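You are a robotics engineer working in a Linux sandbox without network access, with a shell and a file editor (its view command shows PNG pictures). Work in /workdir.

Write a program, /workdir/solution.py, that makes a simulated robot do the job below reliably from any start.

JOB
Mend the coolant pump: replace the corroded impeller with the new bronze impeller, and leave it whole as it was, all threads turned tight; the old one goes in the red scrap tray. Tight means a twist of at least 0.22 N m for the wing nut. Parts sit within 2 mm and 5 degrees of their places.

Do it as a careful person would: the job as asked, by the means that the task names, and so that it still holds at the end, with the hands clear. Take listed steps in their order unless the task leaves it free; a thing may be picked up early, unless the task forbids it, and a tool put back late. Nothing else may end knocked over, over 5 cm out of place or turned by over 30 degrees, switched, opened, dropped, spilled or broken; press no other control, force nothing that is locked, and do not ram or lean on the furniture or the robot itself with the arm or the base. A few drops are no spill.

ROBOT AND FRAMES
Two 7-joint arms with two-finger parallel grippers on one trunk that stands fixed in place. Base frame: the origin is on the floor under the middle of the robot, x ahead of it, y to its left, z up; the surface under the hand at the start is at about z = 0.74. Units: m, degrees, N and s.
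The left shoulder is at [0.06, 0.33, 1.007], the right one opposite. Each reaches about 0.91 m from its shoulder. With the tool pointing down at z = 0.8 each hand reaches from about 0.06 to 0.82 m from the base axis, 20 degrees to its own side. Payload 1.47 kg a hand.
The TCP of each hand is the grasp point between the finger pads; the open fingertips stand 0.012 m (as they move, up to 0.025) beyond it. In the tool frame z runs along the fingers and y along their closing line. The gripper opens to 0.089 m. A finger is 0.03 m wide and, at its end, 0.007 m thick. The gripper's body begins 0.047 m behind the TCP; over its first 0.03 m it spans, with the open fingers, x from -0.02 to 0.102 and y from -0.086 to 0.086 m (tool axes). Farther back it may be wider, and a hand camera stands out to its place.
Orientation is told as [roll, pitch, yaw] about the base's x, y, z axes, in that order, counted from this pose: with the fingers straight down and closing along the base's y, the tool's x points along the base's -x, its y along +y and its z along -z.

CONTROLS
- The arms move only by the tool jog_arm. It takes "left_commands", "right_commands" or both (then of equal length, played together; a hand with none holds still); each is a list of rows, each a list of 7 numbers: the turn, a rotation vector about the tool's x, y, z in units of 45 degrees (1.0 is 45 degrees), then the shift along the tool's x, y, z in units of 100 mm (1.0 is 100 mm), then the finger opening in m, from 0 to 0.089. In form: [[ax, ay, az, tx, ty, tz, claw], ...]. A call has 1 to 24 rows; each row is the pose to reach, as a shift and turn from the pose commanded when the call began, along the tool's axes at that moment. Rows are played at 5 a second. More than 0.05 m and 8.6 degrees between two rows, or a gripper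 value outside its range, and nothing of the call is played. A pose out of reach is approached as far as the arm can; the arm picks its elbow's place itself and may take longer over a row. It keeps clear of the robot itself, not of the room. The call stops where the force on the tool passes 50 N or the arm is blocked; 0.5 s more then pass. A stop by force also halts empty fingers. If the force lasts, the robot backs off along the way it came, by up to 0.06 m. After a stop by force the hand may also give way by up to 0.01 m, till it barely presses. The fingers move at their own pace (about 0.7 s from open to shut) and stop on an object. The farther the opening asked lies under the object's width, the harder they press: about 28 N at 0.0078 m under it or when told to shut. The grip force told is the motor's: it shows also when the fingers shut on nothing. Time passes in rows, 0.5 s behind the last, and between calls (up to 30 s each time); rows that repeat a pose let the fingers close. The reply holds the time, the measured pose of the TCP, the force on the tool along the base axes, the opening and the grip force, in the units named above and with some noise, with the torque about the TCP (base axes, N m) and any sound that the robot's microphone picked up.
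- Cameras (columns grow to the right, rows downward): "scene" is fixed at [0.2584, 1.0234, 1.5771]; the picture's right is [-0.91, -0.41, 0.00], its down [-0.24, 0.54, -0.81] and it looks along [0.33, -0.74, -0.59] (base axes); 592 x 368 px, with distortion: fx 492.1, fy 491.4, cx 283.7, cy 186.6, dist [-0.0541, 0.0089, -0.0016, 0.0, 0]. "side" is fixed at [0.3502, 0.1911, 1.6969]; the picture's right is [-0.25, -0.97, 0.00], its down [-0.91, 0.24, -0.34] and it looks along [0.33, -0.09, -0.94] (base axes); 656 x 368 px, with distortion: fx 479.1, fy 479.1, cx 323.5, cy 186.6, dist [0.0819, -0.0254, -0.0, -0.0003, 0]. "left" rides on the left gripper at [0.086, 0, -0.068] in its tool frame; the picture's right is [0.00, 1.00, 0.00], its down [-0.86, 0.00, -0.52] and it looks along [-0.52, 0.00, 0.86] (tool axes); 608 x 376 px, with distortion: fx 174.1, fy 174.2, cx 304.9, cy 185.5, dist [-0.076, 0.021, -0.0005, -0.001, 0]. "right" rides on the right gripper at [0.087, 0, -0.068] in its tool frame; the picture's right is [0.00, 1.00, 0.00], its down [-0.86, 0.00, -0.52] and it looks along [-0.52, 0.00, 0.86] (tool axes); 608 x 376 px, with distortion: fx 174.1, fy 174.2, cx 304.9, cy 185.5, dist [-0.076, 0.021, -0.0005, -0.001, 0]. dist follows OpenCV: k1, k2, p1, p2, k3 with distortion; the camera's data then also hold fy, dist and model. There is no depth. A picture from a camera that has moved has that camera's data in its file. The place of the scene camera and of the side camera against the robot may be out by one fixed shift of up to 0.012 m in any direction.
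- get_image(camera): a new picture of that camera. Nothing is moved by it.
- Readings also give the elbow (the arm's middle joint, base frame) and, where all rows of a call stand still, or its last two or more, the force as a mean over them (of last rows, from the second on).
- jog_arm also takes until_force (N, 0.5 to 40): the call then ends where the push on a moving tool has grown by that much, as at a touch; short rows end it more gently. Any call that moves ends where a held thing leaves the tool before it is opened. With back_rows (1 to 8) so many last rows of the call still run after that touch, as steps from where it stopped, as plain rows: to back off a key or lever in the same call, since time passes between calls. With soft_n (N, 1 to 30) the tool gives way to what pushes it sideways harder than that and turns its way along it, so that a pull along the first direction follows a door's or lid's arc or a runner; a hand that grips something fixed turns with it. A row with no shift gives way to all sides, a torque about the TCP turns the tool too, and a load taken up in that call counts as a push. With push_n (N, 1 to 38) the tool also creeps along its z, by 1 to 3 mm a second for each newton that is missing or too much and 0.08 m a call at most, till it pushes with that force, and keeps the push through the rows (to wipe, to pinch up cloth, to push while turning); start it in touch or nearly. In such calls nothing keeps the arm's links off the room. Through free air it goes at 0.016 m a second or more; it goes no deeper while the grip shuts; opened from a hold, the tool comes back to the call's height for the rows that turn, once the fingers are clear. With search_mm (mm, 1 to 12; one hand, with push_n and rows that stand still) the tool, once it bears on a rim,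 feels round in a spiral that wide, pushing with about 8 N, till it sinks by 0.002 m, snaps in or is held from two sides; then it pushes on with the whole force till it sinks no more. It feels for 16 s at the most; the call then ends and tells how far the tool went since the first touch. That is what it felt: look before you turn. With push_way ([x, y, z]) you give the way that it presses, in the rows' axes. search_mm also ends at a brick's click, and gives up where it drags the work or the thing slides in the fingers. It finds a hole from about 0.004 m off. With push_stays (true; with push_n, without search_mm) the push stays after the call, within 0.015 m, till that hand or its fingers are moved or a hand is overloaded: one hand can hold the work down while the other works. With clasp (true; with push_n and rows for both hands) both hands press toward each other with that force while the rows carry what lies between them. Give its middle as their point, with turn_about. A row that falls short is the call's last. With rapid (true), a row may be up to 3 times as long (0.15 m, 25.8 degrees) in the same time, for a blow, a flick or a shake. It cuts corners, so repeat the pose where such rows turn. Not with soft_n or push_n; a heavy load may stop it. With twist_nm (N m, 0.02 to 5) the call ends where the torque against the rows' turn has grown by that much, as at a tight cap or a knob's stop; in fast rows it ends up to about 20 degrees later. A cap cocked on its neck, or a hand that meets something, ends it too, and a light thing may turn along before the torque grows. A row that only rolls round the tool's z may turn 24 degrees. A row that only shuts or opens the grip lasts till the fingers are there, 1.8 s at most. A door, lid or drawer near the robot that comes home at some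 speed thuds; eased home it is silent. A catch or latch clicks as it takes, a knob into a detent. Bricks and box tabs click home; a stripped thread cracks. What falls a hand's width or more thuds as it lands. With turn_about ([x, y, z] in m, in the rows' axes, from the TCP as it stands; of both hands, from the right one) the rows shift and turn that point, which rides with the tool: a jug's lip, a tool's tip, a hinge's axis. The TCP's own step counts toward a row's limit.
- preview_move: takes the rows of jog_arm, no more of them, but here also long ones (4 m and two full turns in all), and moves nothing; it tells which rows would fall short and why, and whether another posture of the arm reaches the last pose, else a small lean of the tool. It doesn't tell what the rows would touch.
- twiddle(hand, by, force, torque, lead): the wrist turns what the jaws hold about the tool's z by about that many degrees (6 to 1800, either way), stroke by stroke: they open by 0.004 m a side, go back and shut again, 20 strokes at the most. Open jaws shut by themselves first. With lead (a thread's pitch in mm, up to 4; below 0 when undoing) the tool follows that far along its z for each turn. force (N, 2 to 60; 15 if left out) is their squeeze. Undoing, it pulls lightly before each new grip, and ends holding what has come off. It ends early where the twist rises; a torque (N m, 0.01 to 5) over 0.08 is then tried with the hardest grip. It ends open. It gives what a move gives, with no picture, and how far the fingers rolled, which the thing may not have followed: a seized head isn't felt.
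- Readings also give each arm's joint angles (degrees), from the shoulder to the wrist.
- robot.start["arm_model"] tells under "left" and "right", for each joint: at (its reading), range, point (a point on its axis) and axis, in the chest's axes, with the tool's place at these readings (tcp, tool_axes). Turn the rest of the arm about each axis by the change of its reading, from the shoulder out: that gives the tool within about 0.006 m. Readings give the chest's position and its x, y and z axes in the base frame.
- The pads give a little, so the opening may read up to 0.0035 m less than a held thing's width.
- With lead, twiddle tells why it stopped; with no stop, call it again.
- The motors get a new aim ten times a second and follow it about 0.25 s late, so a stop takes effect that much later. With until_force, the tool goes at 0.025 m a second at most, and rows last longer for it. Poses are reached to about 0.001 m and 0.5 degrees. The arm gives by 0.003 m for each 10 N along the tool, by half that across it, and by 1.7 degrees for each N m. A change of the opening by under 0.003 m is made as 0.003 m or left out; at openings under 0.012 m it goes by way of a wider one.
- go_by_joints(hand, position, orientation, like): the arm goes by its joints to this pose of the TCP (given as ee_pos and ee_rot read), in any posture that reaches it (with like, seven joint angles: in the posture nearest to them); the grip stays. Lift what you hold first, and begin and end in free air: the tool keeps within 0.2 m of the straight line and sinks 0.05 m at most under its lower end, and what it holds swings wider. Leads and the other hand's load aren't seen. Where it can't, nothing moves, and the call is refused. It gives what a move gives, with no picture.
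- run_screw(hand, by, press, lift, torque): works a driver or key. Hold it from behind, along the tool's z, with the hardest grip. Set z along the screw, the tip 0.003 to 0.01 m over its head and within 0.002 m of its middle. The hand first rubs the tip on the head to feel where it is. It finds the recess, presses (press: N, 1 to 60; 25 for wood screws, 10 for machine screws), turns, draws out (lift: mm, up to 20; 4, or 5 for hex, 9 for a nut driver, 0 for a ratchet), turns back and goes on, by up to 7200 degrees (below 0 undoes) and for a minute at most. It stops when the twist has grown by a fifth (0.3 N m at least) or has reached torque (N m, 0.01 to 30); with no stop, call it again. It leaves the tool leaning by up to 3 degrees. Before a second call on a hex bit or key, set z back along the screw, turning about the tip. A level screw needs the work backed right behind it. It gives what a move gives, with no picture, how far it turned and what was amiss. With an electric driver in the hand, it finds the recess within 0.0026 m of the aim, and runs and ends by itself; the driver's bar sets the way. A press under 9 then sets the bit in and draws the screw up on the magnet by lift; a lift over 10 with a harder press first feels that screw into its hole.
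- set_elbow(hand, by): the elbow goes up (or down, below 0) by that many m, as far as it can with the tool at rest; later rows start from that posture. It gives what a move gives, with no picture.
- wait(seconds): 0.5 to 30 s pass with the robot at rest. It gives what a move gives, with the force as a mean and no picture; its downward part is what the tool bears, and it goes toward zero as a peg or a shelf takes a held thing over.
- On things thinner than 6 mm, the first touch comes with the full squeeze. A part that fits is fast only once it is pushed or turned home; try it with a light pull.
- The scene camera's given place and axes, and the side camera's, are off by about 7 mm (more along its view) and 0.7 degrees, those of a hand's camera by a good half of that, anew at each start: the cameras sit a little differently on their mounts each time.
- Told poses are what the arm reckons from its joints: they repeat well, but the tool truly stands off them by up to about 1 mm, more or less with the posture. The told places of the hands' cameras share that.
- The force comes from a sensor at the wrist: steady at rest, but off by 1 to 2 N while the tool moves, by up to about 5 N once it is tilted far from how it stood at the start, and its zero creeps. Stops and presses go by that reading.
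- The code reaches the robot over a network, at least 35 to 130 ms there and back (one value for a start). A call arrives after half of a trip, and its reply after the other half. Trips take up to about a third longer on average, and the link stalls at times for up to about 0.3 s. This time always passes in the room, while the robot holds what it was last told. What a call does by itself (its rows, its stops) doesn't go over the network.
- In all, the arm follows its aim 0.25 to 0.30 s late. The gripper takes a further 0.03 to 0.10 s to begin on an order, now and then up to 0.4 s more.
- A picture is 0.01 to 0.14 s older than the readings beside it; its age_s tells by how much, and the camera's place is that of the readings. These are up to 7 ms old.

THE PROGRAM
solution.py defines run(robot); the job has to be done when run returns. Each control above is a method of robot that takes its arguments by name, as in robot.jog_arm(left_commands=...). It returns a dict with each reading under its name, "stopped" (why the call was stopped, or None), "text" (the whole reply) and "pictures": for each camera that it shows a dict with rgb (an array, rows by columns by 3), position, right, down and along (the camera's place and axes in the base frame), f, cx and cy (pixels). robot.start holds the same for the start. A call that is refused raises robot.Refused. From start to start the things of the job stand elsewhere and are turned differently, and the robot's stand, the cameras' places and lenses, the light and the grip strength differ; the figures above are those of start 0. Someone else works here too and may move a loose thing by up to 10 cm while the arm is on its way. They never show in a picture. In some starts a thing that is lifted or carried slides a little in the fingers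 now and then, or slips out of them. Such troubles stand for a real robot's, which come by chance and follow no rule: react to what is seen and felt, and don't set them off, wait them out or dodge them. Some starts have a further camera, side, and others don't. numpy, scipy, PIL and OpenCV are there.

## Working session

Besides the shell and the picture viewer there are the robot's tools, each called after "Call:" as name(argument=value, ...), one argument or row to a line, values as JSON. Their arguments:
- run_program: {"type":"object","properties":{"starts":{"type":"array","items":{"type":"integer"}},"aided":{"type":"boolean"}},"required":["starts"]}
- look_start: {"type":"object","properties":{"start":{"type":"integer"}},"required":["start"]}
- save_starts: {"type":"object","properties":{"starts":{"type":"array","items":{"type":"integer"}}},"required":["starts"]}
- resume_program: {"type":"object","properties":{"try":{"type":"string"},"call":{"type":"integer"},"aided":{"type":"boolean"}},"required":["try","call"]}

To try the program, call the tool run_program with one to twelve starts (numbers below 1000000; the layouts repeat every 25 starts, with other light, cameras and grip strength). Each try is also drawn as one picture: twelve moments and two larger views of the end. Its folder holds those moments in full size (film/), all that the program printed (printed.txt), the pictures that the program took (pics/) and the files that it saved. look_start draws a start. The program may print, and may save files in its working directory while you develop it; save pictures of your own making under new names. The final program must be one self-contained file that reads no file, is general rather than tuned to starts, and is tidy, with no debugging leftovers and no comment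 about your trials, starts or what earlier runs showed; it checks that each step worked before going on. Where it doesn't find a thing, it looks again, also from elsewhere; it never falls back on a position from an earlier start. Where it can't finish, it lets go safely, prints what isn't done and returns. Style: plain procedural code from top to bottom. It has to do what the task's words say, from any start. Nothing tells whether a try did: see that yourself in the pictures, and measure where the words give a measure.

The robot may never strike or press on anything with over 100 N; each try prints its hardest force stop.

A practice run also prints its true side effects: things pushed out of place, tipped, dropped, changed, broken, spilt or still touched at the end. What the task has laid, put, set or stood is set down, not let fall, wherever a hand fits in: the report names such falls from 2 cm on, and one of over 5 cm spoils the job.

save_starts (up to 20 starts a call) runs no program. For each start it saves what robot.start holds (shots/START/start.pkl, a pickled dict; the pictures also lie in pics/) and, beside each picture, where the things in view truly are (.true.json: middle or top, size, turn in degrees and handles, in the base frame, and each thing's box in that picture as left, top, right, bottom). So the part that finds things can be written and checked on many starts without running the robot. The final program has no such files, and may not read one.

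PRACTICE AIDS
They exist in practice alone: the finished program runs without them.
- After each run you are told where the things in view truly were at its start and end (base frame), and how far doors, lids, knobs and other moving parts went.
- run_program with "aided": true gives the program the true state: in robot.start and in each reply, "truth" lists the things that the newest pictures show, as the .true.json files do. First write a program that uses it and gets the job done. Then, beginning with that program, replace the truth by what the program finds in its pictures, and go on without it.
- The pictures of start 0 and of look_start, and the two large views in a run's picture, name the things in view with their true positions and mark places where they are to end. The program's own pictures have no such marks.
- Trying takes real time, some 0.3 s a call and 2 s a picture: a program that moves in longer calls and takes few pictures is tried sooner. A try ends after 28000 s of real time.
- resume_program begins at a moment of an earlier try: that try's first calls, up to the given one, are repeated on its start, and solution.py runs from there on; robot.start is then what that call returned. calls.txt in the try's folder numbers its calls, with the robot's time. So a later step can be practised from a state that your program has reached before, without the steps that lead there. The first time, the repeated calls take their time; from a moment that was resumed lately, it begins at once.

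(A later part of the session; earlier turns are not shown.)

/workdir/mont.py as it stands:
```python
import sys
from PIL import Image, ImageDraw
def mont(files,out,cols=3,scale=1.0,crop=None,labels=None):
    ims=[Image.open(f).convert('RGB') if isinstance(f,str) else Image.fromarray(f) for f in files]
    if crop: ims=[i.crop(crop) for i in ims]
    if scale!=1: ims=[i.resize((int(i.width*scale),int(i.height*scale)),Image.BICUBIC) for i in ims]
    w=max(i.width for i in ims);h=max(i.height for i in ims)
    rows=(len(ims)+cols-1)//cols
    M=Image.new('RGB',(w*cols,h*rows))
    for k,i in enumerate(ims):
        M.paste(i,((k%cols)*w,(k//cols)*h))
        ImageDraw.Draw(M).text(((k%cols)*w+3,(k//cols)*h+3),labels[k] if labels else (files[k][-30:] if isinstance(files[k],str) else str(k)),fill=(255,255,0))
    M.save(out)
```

View /workdir/v/a.png

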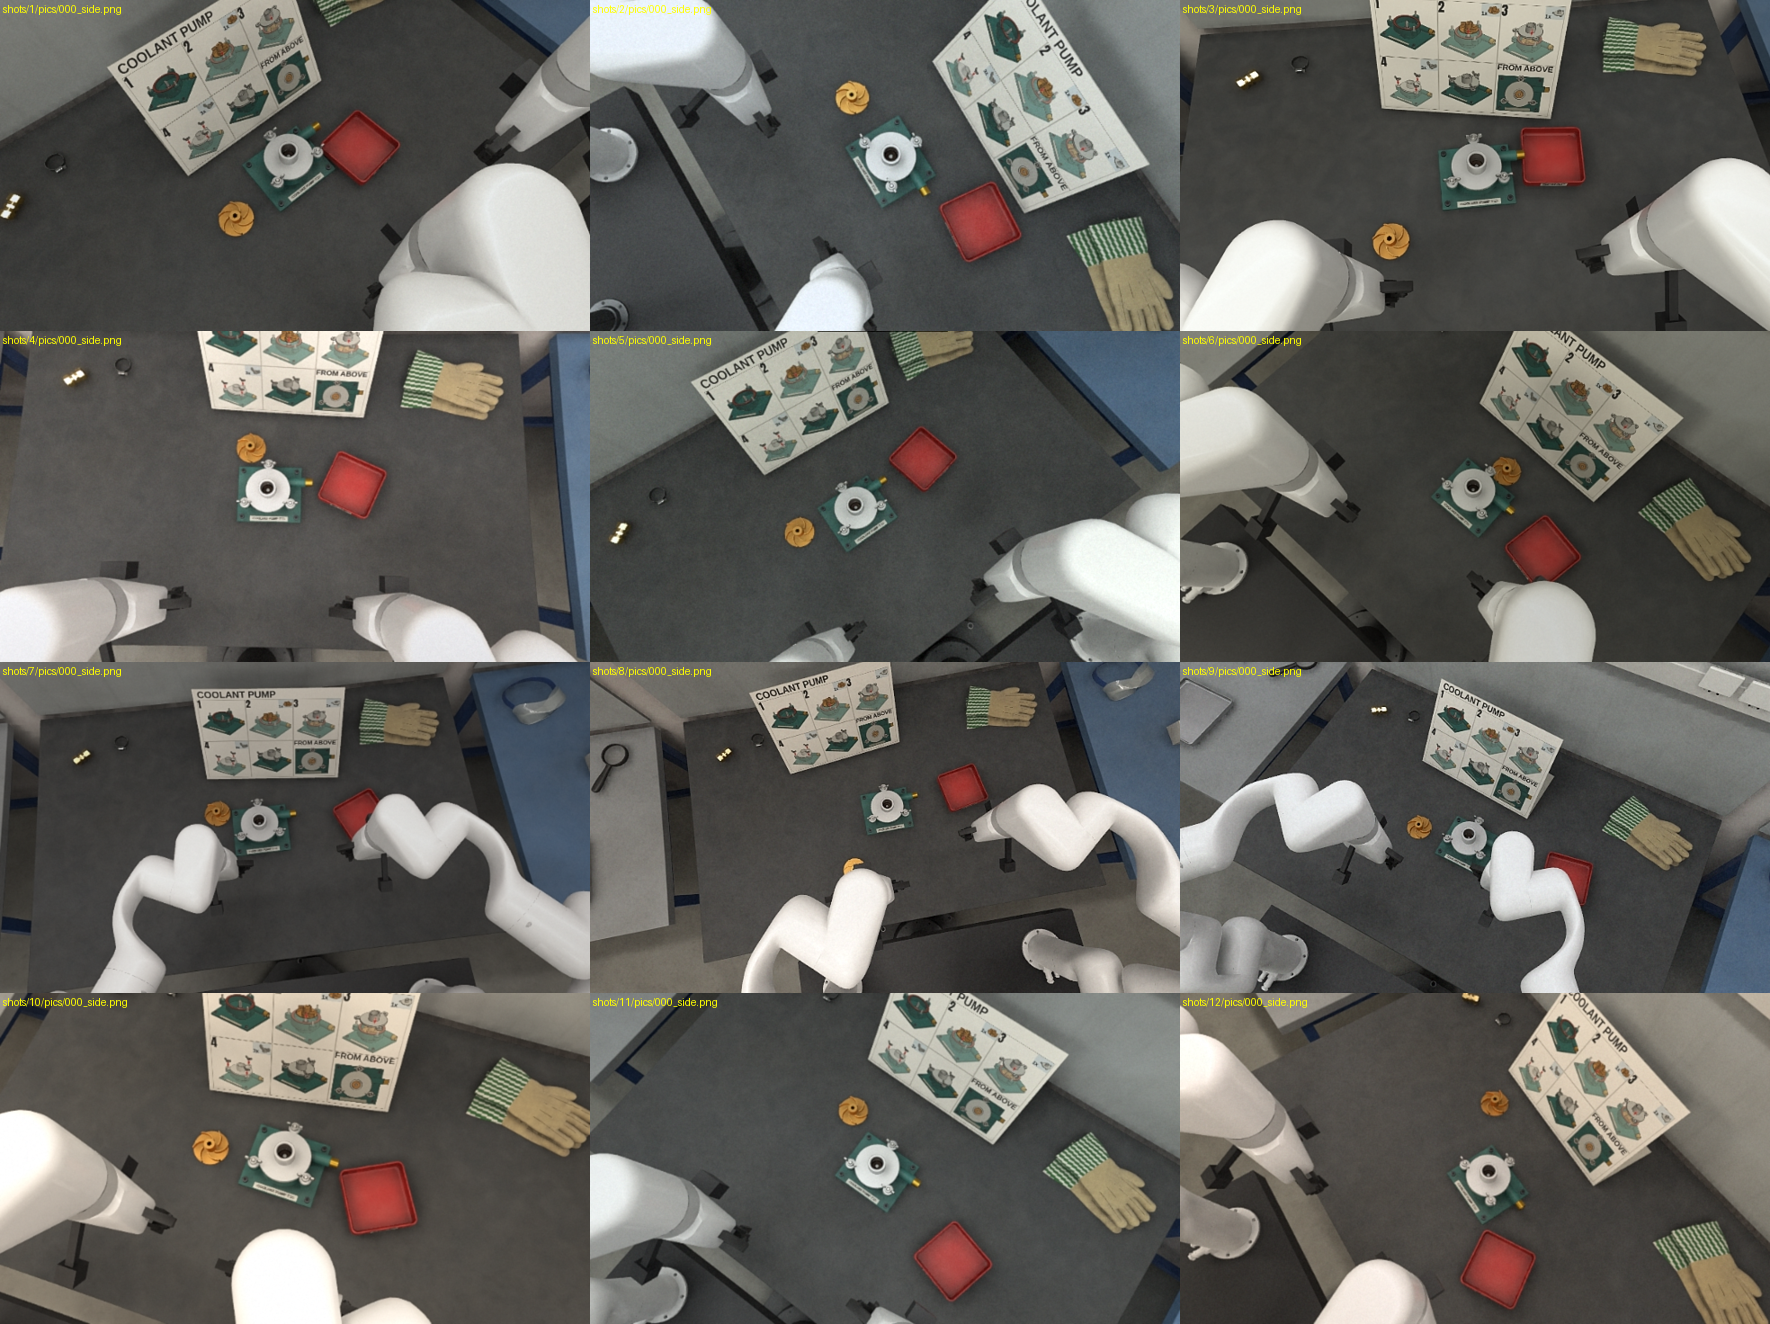

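View /workdir/v/b.png

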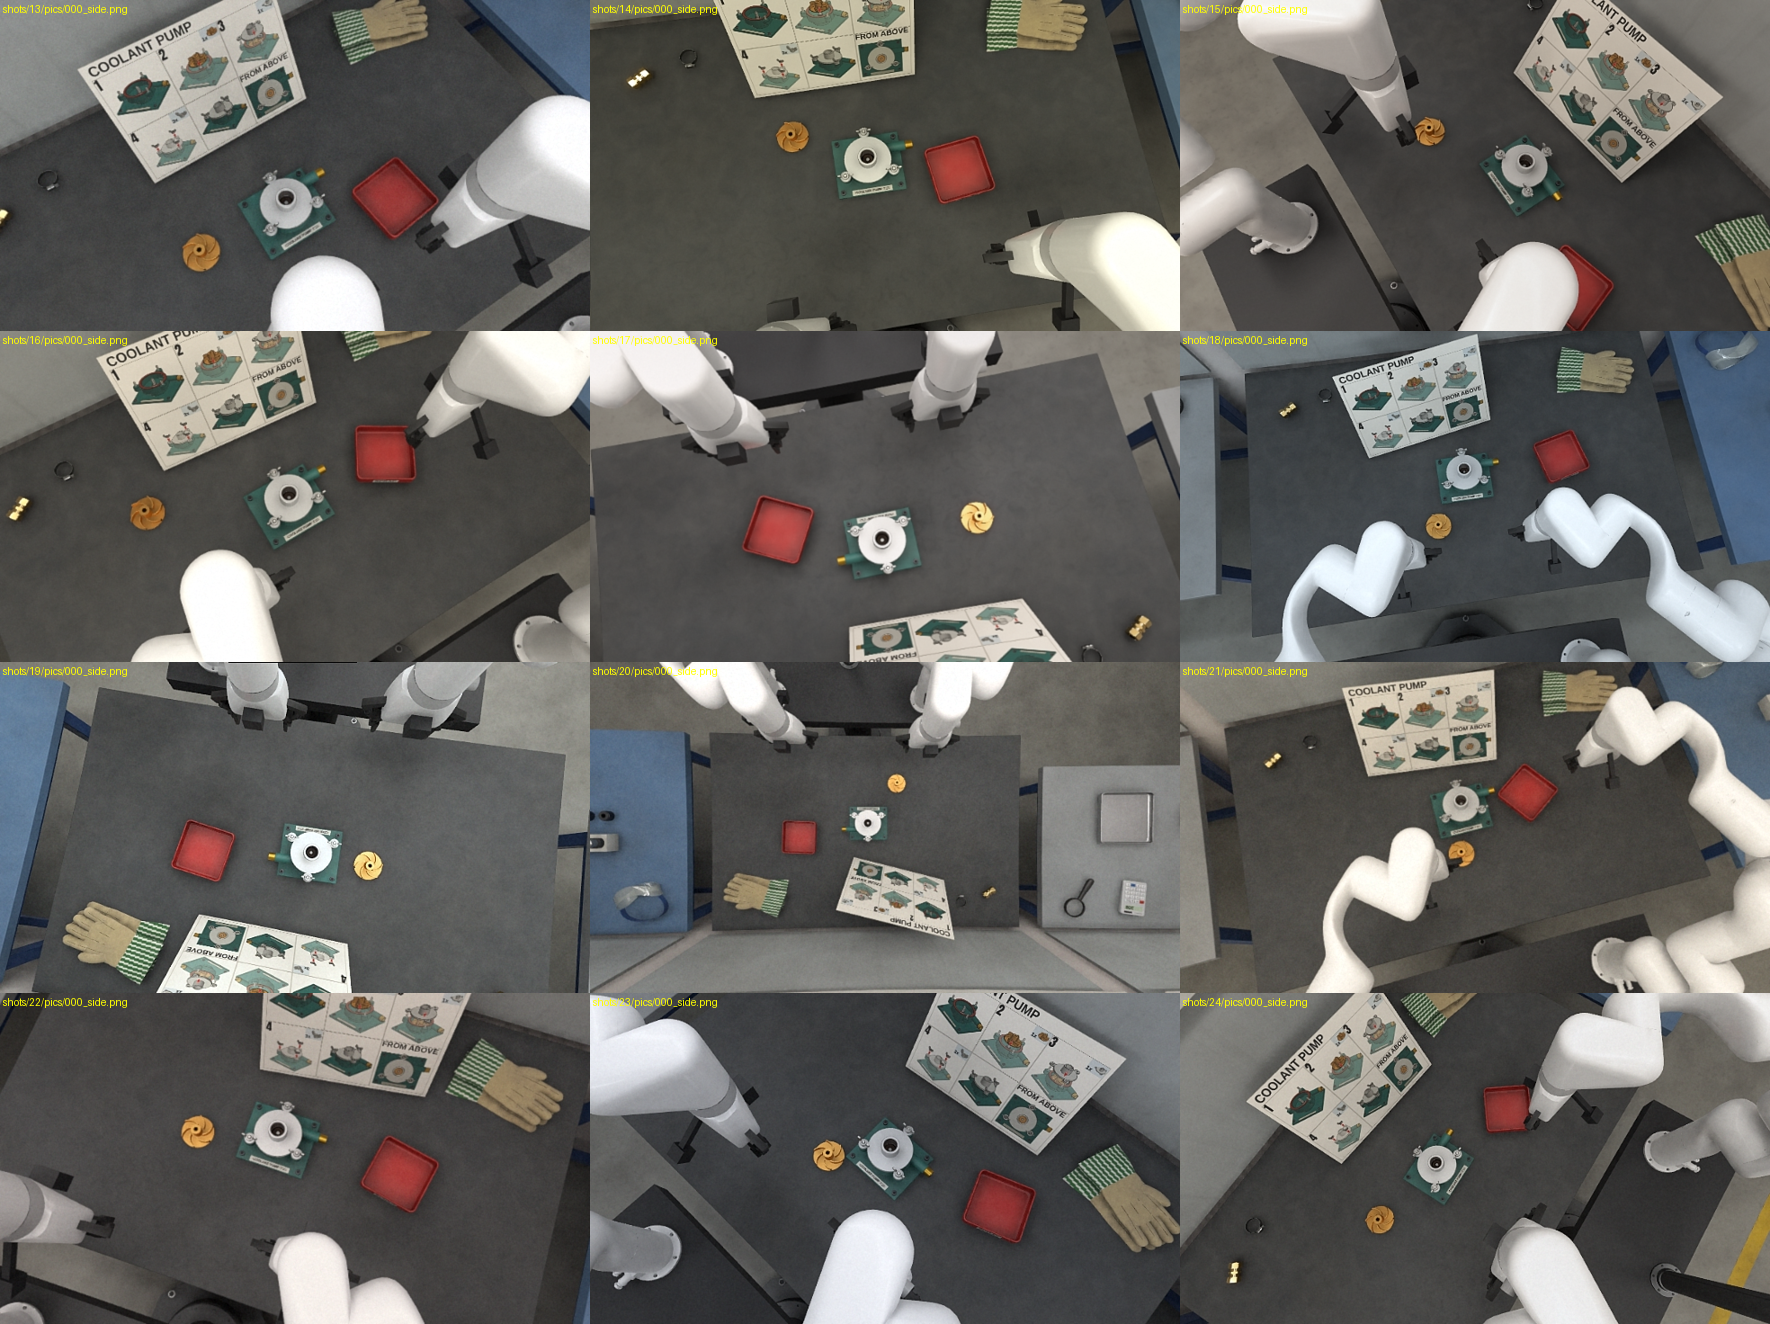

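View /workdir/v/c.png

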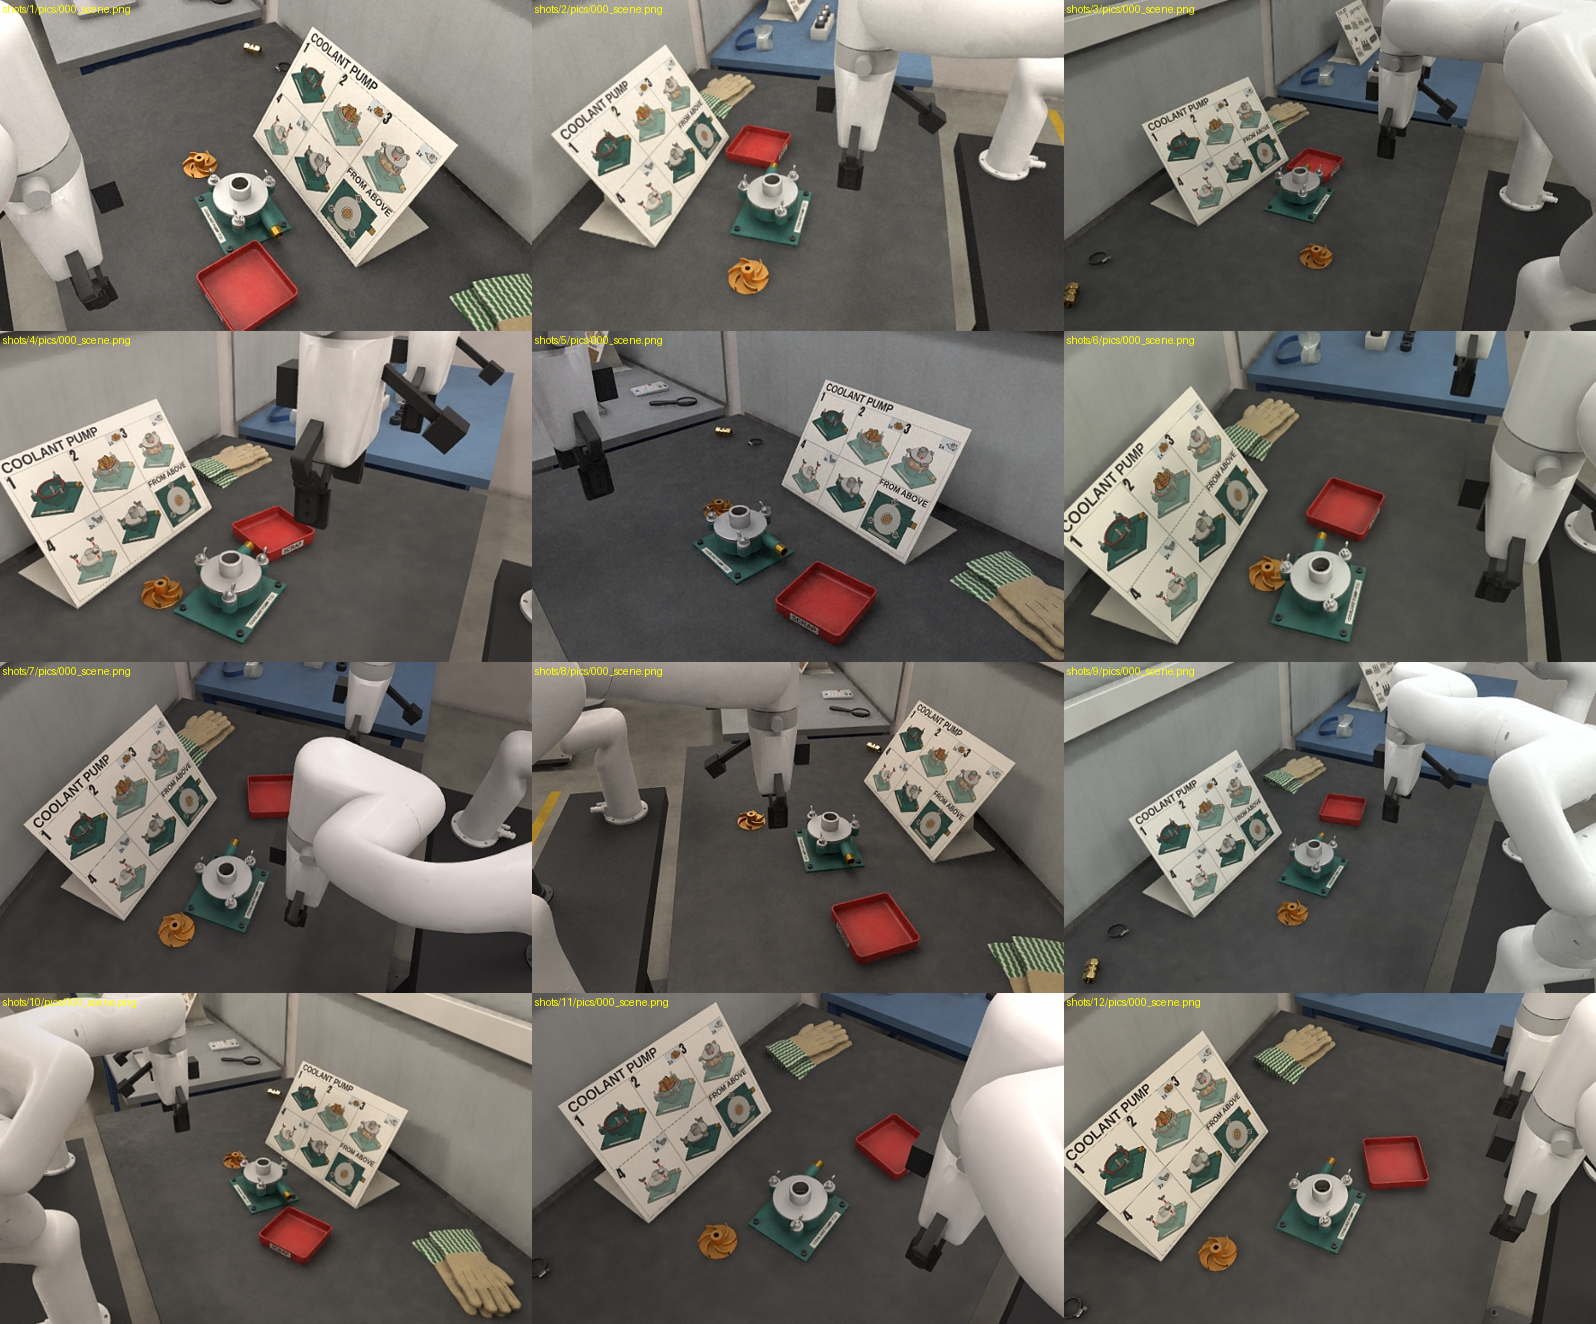

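```bash
cd /workdir; mkdir -p dev; cat > dev/base.py <<'E'
import pickle, time
import numpy as np
import cv2
from scipy.spatial.transform import Rotation as Rot

DOWN = np.diag([-1.0, 1.0, -1.0])
S = {}
LOG = []

def note(r, tag=''):
    S['r'] = r
    LOG.append((tag, {k: v for k, v in r.items() if k != 'pictures'}))
    return r

def pose(hand):
    r = S['r']
    return np.array(r[hand + '_ee_pos']), Rot.from_euler('xyz', r[hand + '_ee_rot'], degrees=True).as_matrix() @ DOWN

def ori(yaw, pitch=0.0, roll=0.0):
    return Rot.from_euler('xyz', [roll, pitch, 0], degrees=True).as_matrix() @ Rot.from_euler('z', yaw, degrees=True).as_matrix() @ DOWN

def show(hand, tag=''):
    r = S['r']
    print(tag, 't', r['t'], 'p', r[hand+'_ee_pos'], 'r', r[hand+'_ee_rot'], 'F', r[hand+'_force'], 'T', r[hand+'_ft_torque'], 'o', r[hand+'_opening'], 'g', r[hand+'_gripper_force'], 'j', r[hand+'_joint angles'], 'stop', r['stopped'])
    ex = [l for l in r['text'].split('\n') if not l.startswith(('t:', 'left_', 'right_', 'chest'))]
    if ex: print('     ', ex)

def move(hand, p=None, R=None, grip=None, step=0.03, astep=8.0, hold=0, **kw):
    robot = S['robot']
    if grip is not None: S[hand + 'grip'] = grip
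    g = S.get(hand + 'grip', 0.089)
    p0, R0 = pose(hand)
    p = p0 if p is None else np.array(p, float)
    R = R0 if R is None else R
    while True:
        d = R0.T @ (p - p0)
        w = Rot.from_matrix(R0.T @ R).as_rotvec(degrees=True)
        n = int(max(1, np.ceil(np.linalg.norm(d) / step), np.ceil(np.linalg.norm(w) / astep)))
        m = min(n, 24 - hold)
        rows = [[*map(float, w * k / n / 45), *map(float, d * k / n * 10), g] for k in range(1, m + 1)]
        rows += [rows[-1]] * hold
        r = note(robot.jog_arm(**{hand + '_commands': rows}, **kw), 'move')
        if m == n or r['stopped']: return r
        p1, R1 = pose(hand)
        if np.linalg.norm(p1 - p0) < 0.002 and np.abs(R1 - R0).max() < 0.02: return r
        p0, R0 = p1, R1

def snap(cam, tag):
    r = note(S['robot'].get_image(camera=cam), 'img')
    pic = r['pictures'][cam]
    pickle.dump(({k: v for k, v in r.items() if k != 'pictures'}, pic), open(f'im_{tag}.pkl', 'wb'))
    return pic

def truth(name):
    return [t for t in S['r']['truth'] if t['name'] == name]
E
cat > dev/e1.py <<'E'
def run(robot):
    S['robot'] = robot; note(robot.start)
    print(robot.start['truth'])
    print([m for m in dir(robot) if not m.startswith('_')])
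    c = np.array([0.61, 0.08, 0.0]); h = 'left'
    t0=time.time()
    r = move('right', [0.35,-0.35,1.05]); show('right'); print(list(r['pictures']), time.time()-t0)
    move(h, c + [-0.02, 0, 0.95], ori(0)); show(h)
    snap(h, 'a0')
    move(h, c + [0, 0, 0.88], ori(0)); show(h)
    snap(h, 'a1')
    for y in (-60, -120, 0, 60):
        move(h, c + [0, 0, 0.88], ori(y)); show(h, y)
        snap(h, f'y{y}')
    move(h, c + [-0.033, 0.057, 0.86], ori(0)); show(h)
    snap(h, 'n0')
    move(h, c + [-0.033, 0.057, 0.86], ori(-90)); show(h)
    snap(h, 'n1')
    move(h, [0.672,0.30, 0.88], ori(0)); show(h)
    move(h, [0.672,0.30, 0.80], ori(0)); show(h)
    snap(h, 'i0')
    move(h, [0.732,0.30, 0.79], ori(0)); show(h)
    snap(h, 'i1')
    for g in (0.05,0.02,0.0):
        move(h, grip=g); show(h); snap(h, f'g{g}')
    print(S['r']['truth'])
E
cat dev/base.py dev/e1.py > solution.py
```

```text
(no output)
```

Call:
run_program(
  starts=[24],
  aided=true,
)

```text
start 24: the program crashed; ended at 5 s after 3 calls; force stops 0; side effects: none; picture: runs/003_start24/film.png
truly, at the start (base frame, m): bronze impeller middle [0.672, 0.3, 0.754], turned 103.0 degrees; pump cover middle [0.621, 0.08, 0.824], turned -90.0 degrees; wing nut middle [0.676, 0.08, 0.822], turned -90.0 degrees; wing nut middle [0.577, 0.137, 0.822], turned -90.0 degrees; wing nut middle [0.577, 0.023, 0.822], turned -90.0 degrees; corroded impeller middle [0.61, 0.08, 0.797], turned -90.0 degrees; scrap top [0.531, -0.19, 0.744], turned -53.0 degrees; red scrap tray middle [0.531, -0.19, 0.755], turned -53.0 degrees
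truly, at the end (base frame, m): bronze impeller middle [0.672, 0.3, 0.754], turned 103.0 degrees; pump cover middle [0.621, 0.08, 0.824], turned -90.0 degrees; wing nut middle [0.676, 0.08, 0.822], turned -90.0 degrees; wing nut middle [0.577, 0.137, 0.822], turned -90.0 degrees; wing nut middle [0.577, 0.023, 0.822], turned -90.0 degrees; corroded impeller middle [0.61, 0.08, 0.797], turned -90.0 degrees; scrap top [0.531, -0.19, 0.744], turned -53.0 degrees; red scrap tray middle [0.531, -0.19, 0.755], turned -53.0 degrees; leaflet middle [0.937, 0.005, 0.873], turned -97.0 degrees
[{'name': 'bronze impeller', 'centre': [0.672, 0.3, 0.754], 'size': [0.08, 0.08, 0.029], 'yaw': 103.0, 'tilt': 0, 'foot_top_z': [0.74, 0.769]}, {'name': 'pump cover', 'centre': [0.621, 0.08, 0.824], 'size': [0.14, 0.135, 0.04], 'yaw': -90.0, 'tilt': 0, 'foot_top_z': [0.804, 0.844]}, {'name': 'wing nut', 'centre': [0.676, 0.08, 0.822], 'size': [0.039, 0.016, 0.02], 'yaw': -90.0, 'tilt': 0, 'foot_top_z': [0.812, 0.832]}, {'name': 'wing nut', 'centre': [0.577, 0.137, 0.822], 'size': [0.039, 0.016, 0.02], 'yaw': -90.0, 'tilt': 0, 'foot_top_z': [0.812, 0.832]}, {'name': 'wing nut', 'centre': [0.577, 0.023, 0.822], 'size': [0.039, 0.016, 0.02], 'yaw': -90.0, 'tilt': 0, 'foot_top_z': [0.812, 0.832]}, {'name': 'corroded impeller', 'centre': [0.61, 0.08, 0.797], 'size': [0.08, 0.08, 0.029], 'yaw': -90.0, 'tilt': 0, 'foot_top_z': [0.783, 0.812]}, {'name': 'scrap', 'top': [0.531, -0.19, 0.744], 'size': [0.134, 0.134], 'yaw': -53.0}, {'name': 'red scrap tray', 'centre': [0.531, -0.19, 0.755], 'size': [0.14, 0.14, 0.03], 'yaw': -53.0, 'tilt': 0, 'foot_top_z': [0.74, 0.77]}]
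['Refused', 'start']
 t 2.4 p [0.3498, -0.3501, 1.0499] r [0.0, 0.0, 0.0] F [0.2, 0.2, -0.1] T [-0.02, 0.04, 0.0] o 0.0889 g 0.1 j [42.0, -46.1, -31.2, 134.8, -21.9, 87.0, -159.5] stop None
      ["right joints allow a turn about the tool's z of: [360.0, -80.0]"]
[] 2.4633209705352783
 t 5.3 p [0.5903, 0.08, 0.949] r [0.2, 0.2, 0.0] F [0.2, 0.3, -0.1] T [-0.04, 0.02, 0.0] o 0.0889 g 0.0 j [57.4, 29.2, -41.3, 88.1, 19.9, 70.5, -167.1] stop None
      ["left joints allow a turn about the tool's z of: [10.0, -360.0]"]
Traceback (most recent call last):
  File "solution.py", line 65, in run
    move(h, c + [0, 0, 0.88], ori(0)); show(h)
    ~~~~^^^^^^^^^^^^^^^^^^^^^^^^^^^^^
  File "solution.py", line 32, in move
    p0, R0 = pose(hand)
             ~~~~^^^^^^
  File "solution.py", line 17, in pose
    return np.array(r[hand + '_ee_pos']), Rot.from_euler('xyz', r[hand + '_ee_rot'], degrees=True).as_matrix() @ DOWN
                    ~^^^^^^^^^^^^^^^^^^
KeyError: 'left_ee_pos'
```

```bash
cd /workdir; python3 - <<'E'
s=open('dev/base.py').read()
s=s.replace("""    r = note(S['robot'].get_image(camera=cam), 'img')
    pic = r['pictures'][cam]
    pickle.dump(({k: v for k, v in r.items() if k != 'pictures'}, pic), open(f'im_{tag}.pkl', 'wb'))""","""    r = S['robot'].get_image(camera=cam)
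    pic = r['pictures'][cam]
    if 'truth' in r: S['truth'] = r['truth']
    pickle.dump((dict({k: v for k, v in S['r'].items() if k != 'pictures'}, truth=r.get('truth')), pic), open(f'im_{tag}.pkl', 'wb'))""")
s=s.replace("S['r']['truth']","S['truth']")
open('dev/base.py','w').write(s)
s=open('dev/e1.py').read()
s=s.replace("(-60, -120, 0, 60)","(60, 120, 180, 240, 300, 0)").replace("ori(-90)","ori(90)").replace("print(S['r']['truth'])","").replace("print(robot.start['truth'])","")
s=s.replace("for y in (60, 120, 180, 240, 300, 0):","for y in (60, 120, 180, 240, 120, 0):")
open('dev/e1.py','w').write(s)
E
cat dev/base.py dev/e1.py > solution.py; ls runs/003_start24
```

```text
calls.txt
film
film.png
im_a0.pkl
pics
printed.txt
solution.py
```

Call:
run_program(
  starts=[24],
  aided=true,
)

```text
start 24: the program ran to its end; ended at 40 s after 32 calls; force stops 0; side effects: none; picture: runs/004_start24/film.png
truly, at the start (base frame, m): bronze impeller middle [0.672, 0.3, 0.754], turned 103.0 degrees; pump cover middle [0.621, 0.08, 0.824], turned -90.0 degrees; wing nut middle [0.676, 0.08, 0.822], turned -90.0 degrees; wing nut middle [0.577, 0.137, 0.822], turned -90.0 degrees; wing nut middle [0.577, 0.023, 0.822], turned -90.0 degrees; corroded impeller middle [0.61, 0.08, 0.797], turned -90.0 degrees; scrap top [0.531, -0.19, 0.744], turned -53.0 degrees; red scrap tray middle [0.531, -0.19, 0.755], turned -53.0 degrees
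truly, at the end (base frame, m): bronze impeller middle [0.672, 0.3, 0.754], turned 103.0 degrees; pump cover middle [0.621, 0.08, 0.824], turned -90.0 degrees; wing nut middle [0.676, 0.08, 0.822], turned -90.0 degrees; wing nut middle [0.577, 0.137, 0.822], turned -90.0 degrees; wing nut middle [0.577, 0.023, 0.822], turned -90.0 degrees; corroded impeller middle [0.61, 0.08, 0.797], turned -90.0 degrees; scrap top [0.531, -0.19, 0.744], turned -53.0 degrees; hose clip middle [0.96, 0.5, 0.746], turned -90.0 degrees; leaflet middle [0.937, 0.005, 0.873], turned -97.0 degrees; brass coupling middle [0.92, 0.62, 0.754], turned -55.0 degrees; red scrap tray middle [0.531, -0.19, 0.755], turned -53.0 degrees
, 56.5, 79.0, 54.2] stop None
      ["left joints allow a turn about the tool's z of: [250.0, -120.0]"]
120 t 20.2 p [0.6099, 0.0803, 0.8803] r [-0.2, -0.1, 120.0] F [0.1, 0.2, -0.2] T [-0.03, 0.02, -0.01] o 0.0889 g 0.0 j [66.6, 46.2, -58.9, 87.7, 40.9, 69.7, -59.1] stop None
      ["left joints allow a turn about the tool's z of: [130.0, -240.0]"]
0 t 24.0 p [0.6095, 0.0792, 0.8798] r [0.1, 0.0, -0.3] F [0.0, 0.2, -0.1] T [-0.04, 0.0, 0.0] o 0.0889 g 0.1 j [53.8, 36.2, -38.0, 89.1, 24.0, 63.1, -170.1] stop None
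      ["left joints allow a turn about the tool's z of: [10.0, -360.0]"]
 t 25.4 p [0.5766, 0.1371, 0.8594] r [0.0, 0.0, 0.4] F [-0.1, 0.0, -0.2] T [0.02, 0.0, 0.0] o 0.0889 g 0.0 j [55.3, 27.7, -39.6, 105.6, 21.5, 54.3, -173.5] stop None
      ["left joints allow a turn about the tool's z of: [10.0, -360.0]"]
 t 28.5 p [0.5779, 0.1376, 0.8603] r [-0.1, 0.2, 90.0] F [-0.1, 0.3, 0.0] T [-0.03, -0.01, -0.01] o 0.0889 g 0.1 j [66.3, 34.2, -54.0, 104.6, 32.5, 58.0, -91.0] stop None
      ["left joints allow a turn about the tool's z of: [100.0, -280.0]"]
 t 32.5 p [0.6712, 0.2995, 0.8797] r [0.1, 0.4, -0.2] F [0.0, 0.1, 0.0] T [-0.02, 0.0, -0.02] o 0.0889 g 0.1 j [-0.9, 32.4, 4.9, 86.9, -3.1, 61.2, -175.4] stop None
      ["left joints allow a turn about the tool's z of: [0.0, -360.0]"]
 t 34.6 p [0.6732, 0.3003, 0.8006] r [0.0, -0.2, 0.2] F [0.0, 0.1, -0.1] T [-0.01, 0.01, -0.01] o 0.0889 g 0.1 j [-3.8, 38.7, 8.1, 90.9, -6.6, 50.7, -173.0] stop None
      ["left joints allow a turn about the tool's z of: [20.0, -360.0]"]
 t 35.8 p [0.7321, 0.2995, 0.7904] r [0.0, 0.0, -0.3] F [-0.1, -0.3, 0.1] T [0.04, -0.01, -0.01] o 0.0889 g 0.2 j [-2.5, 52.2, 8.1, 68.8, -7.4, 59.4, -174.1] stop None
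      ["left joints allow a turn about the tool's z of: [10.0, -360.0]"]
 t 37.0 p [0.7319, 0.2993, 0.7902] r [0.0, 0.0, -0.3] F [0.0, 0.2, 0.0] T [-0.01, 0.01, 0.0] o 0.0499 g 0.1 j [-2.5, 52.2, 8.1, 68.9, -7.4, 59.3, -174.0] stop None
      ["left joints allow a turn about the tool's z of: [10.0, -360.0]"]
 t 38.5 p [0.7319, 0.2993, 0.7902] r [0.0, 0.0, -0.3] F [0.0, 0.1, 0.0] T [-0.02, 0.0, 0.0] o 0.02 g 0.1 j [-2.5, 52.2, 8.1, 68.9, -7.4, 59.3, -174.0] stop None
      ["left joints allow a turn about the tool's z of: [10.0, -360.0]"]
 t 40.1 p [0.7319, 0.2993, 0.7902] r [0.0, 0.0, -0.3] F [0.0, 0.2, -0.1] T [-0.02, 0.0, 0.0] o 0.0 g 22.7 j [-2.5, 52.2, 8.1, 69.0, -7.4, 59.3, -174.0] stop None
      ["left joints allow a turn about the tool's z of: [10.0, -360.0]"]
```

```bash
cd /workdir; cat > dev/vw.py <<'E'
import pickle,sys,glob
sys.path.insert(0,'/workdir')
from mont import mont
def L(run,tag): return pickle.load(open(glob.glob(f'/workdir/runs/{run:03d}_*/im_{tag}.pkl')[0],'rb'))
def V(run,tags,out='v/a.png',cols=3,scale=1.0,crop=None):
    mont([L(run,t)[1]['rgb'] for t in tags],'/workdir/'+out,cols,scale,crop,labels=tags)
E
cd dev; python3 -c "
from vw import *
V(4,['a0','a1','y120','n0','i0','g0.0'],cols=3)
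V(4,['a1','n0','n1','i0'],'v/b.png',cols=2,scale=3.3,crop=(180,70,430,260))
"
```

```text
(no output)
```

View /workdir/v/a.png

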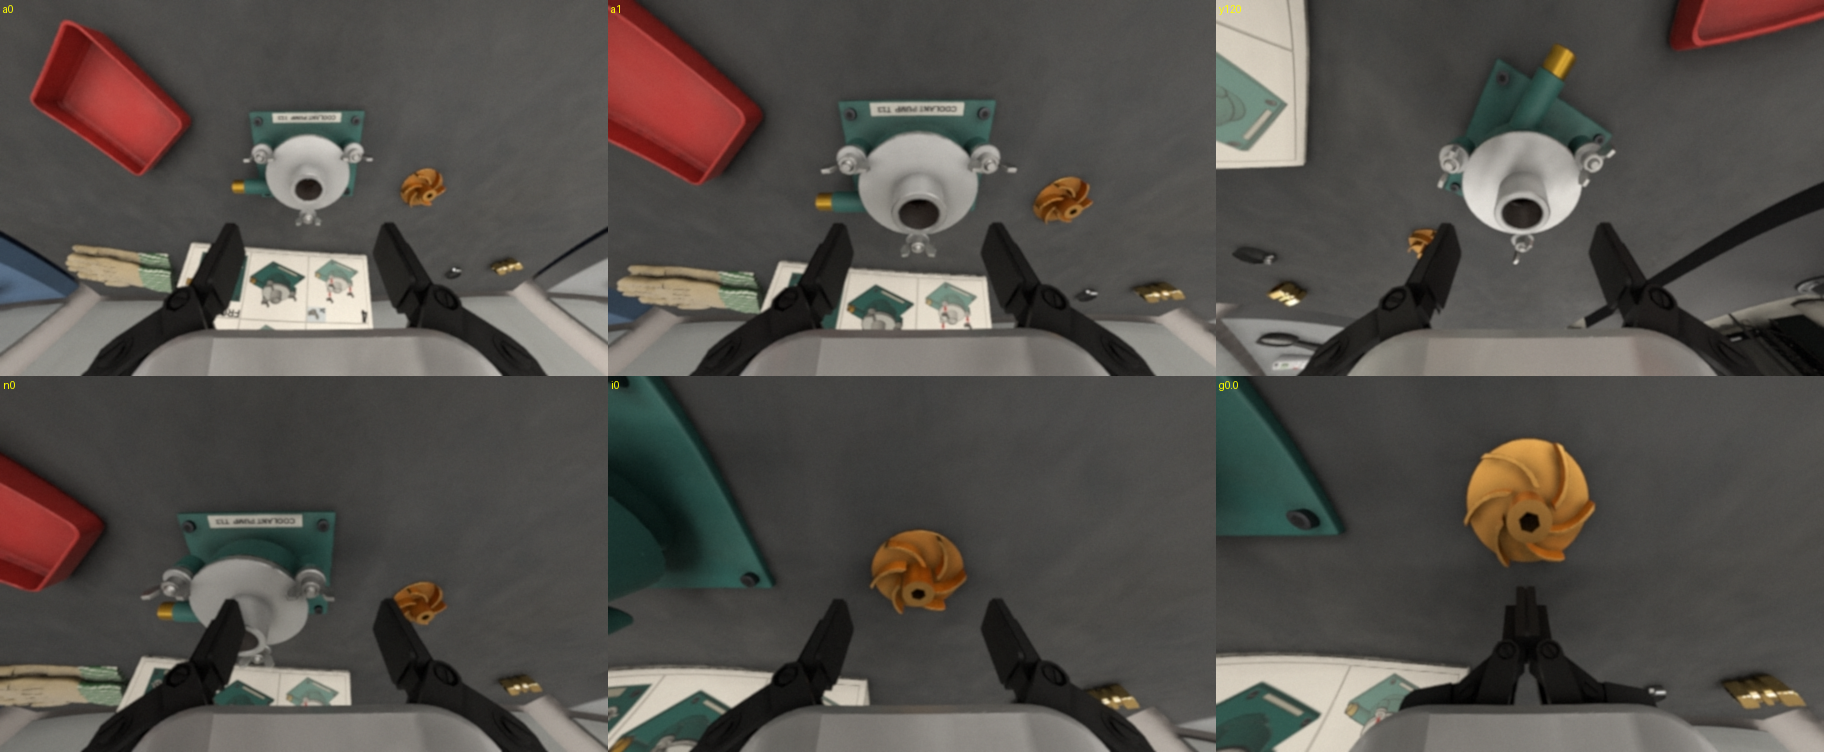

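View /workdir/v/b.png

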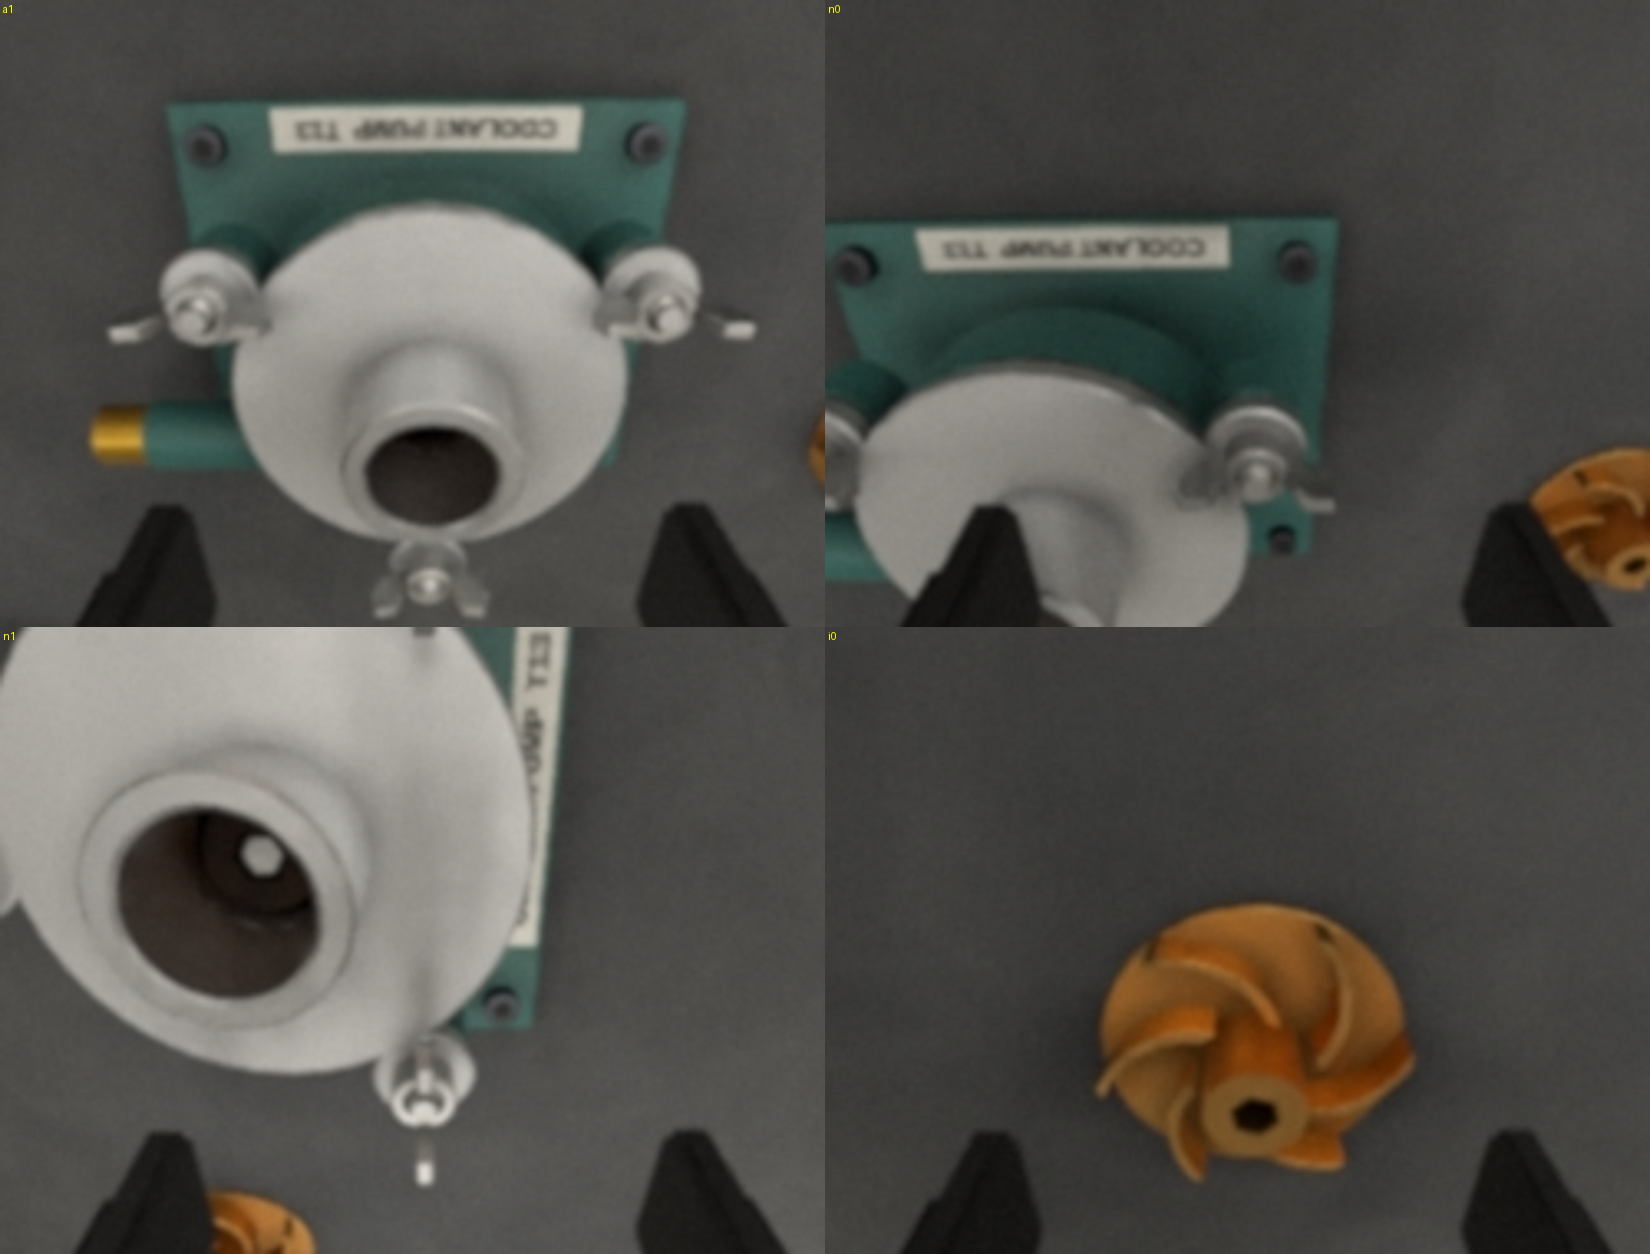

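```bash
cd /workdir; python3 - <<'E'
s=open('dev/base.py').read()
s=s.replace("""def show(hand, tag=''):""","""def show(hand, tag='', j=False):""")
s=s.replace("""'j', r[hand+'_joint angles'], 'stop', r['stopped'])""","""r[hand+'_joint angles'] if j else '', r['stopped'] or '')""")
s=s.replace("('t:', 'left_', 'right_', 'chest')","('t:', 'left_', 'right_', 'chest', 'left joints allow', 'right joints allow')")
s+='''
def goto(hand, p=None, R=None, **kw):
    r = move(hand, p, R, **kw)
    if not r['stopped']: r = move(hand, p, R)
    return r
'''
open('dev/base.py','w').write(s)
E
cat > dev/e2.py <<'E'
def run(robot):
    S['robot'] = robot; note(robot.start)
    h = 'left'
    r = move('right', [0.35,-0.35,1.05])
    move(h, [0.45, 0.2, 0.80], ori(90))
    for g in (0.0, 0.016, 0.03, 0.045, 0.06, 0.089):
        move(h, [0.45, 0.2, 0.772], ori(90), grip=g, hold=3)
        move(h, [0.45, 0.2, 0.745], ori(90), step=0.0012, until_force=3); show(h, g)
    move(h, [0.45, 0.2, 0.88], ori(90), grip=0.03)
    n = np.array([0.577, 0.1372, 0])
    move(h, n + [0, 0, 0.88], ori(90))
    for z in (0.855,0.852,0.849,0.846,0.843,0.840):
        goto(h, n + [0, 0, z], ori(90), grip=0.03)
        move(h, grip=0.0, hold=3); show(h, z)
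        if z in (0.852,0.840): snap(h, f'z{z}')
        move(h, grip=0.03, hold=2)
    r = note(robot.twiddle(hand=h, by=-90, lead=-1.25)); show(h, 'tw', True); print(snap(h,'t0') and [t for t in S['truth'] if t['name']=='wing nut'])
    r = note(robot.twiddle(hand=h, by=-360, lead=-1.25)); show(h, 'tw', True); print(snap(h,'t1') and [t for t in S['truth'] if t['name']=='wing nut'])
E
cat dev/base.py dev/e2.py > solution.py
```

```text
(no output)
```

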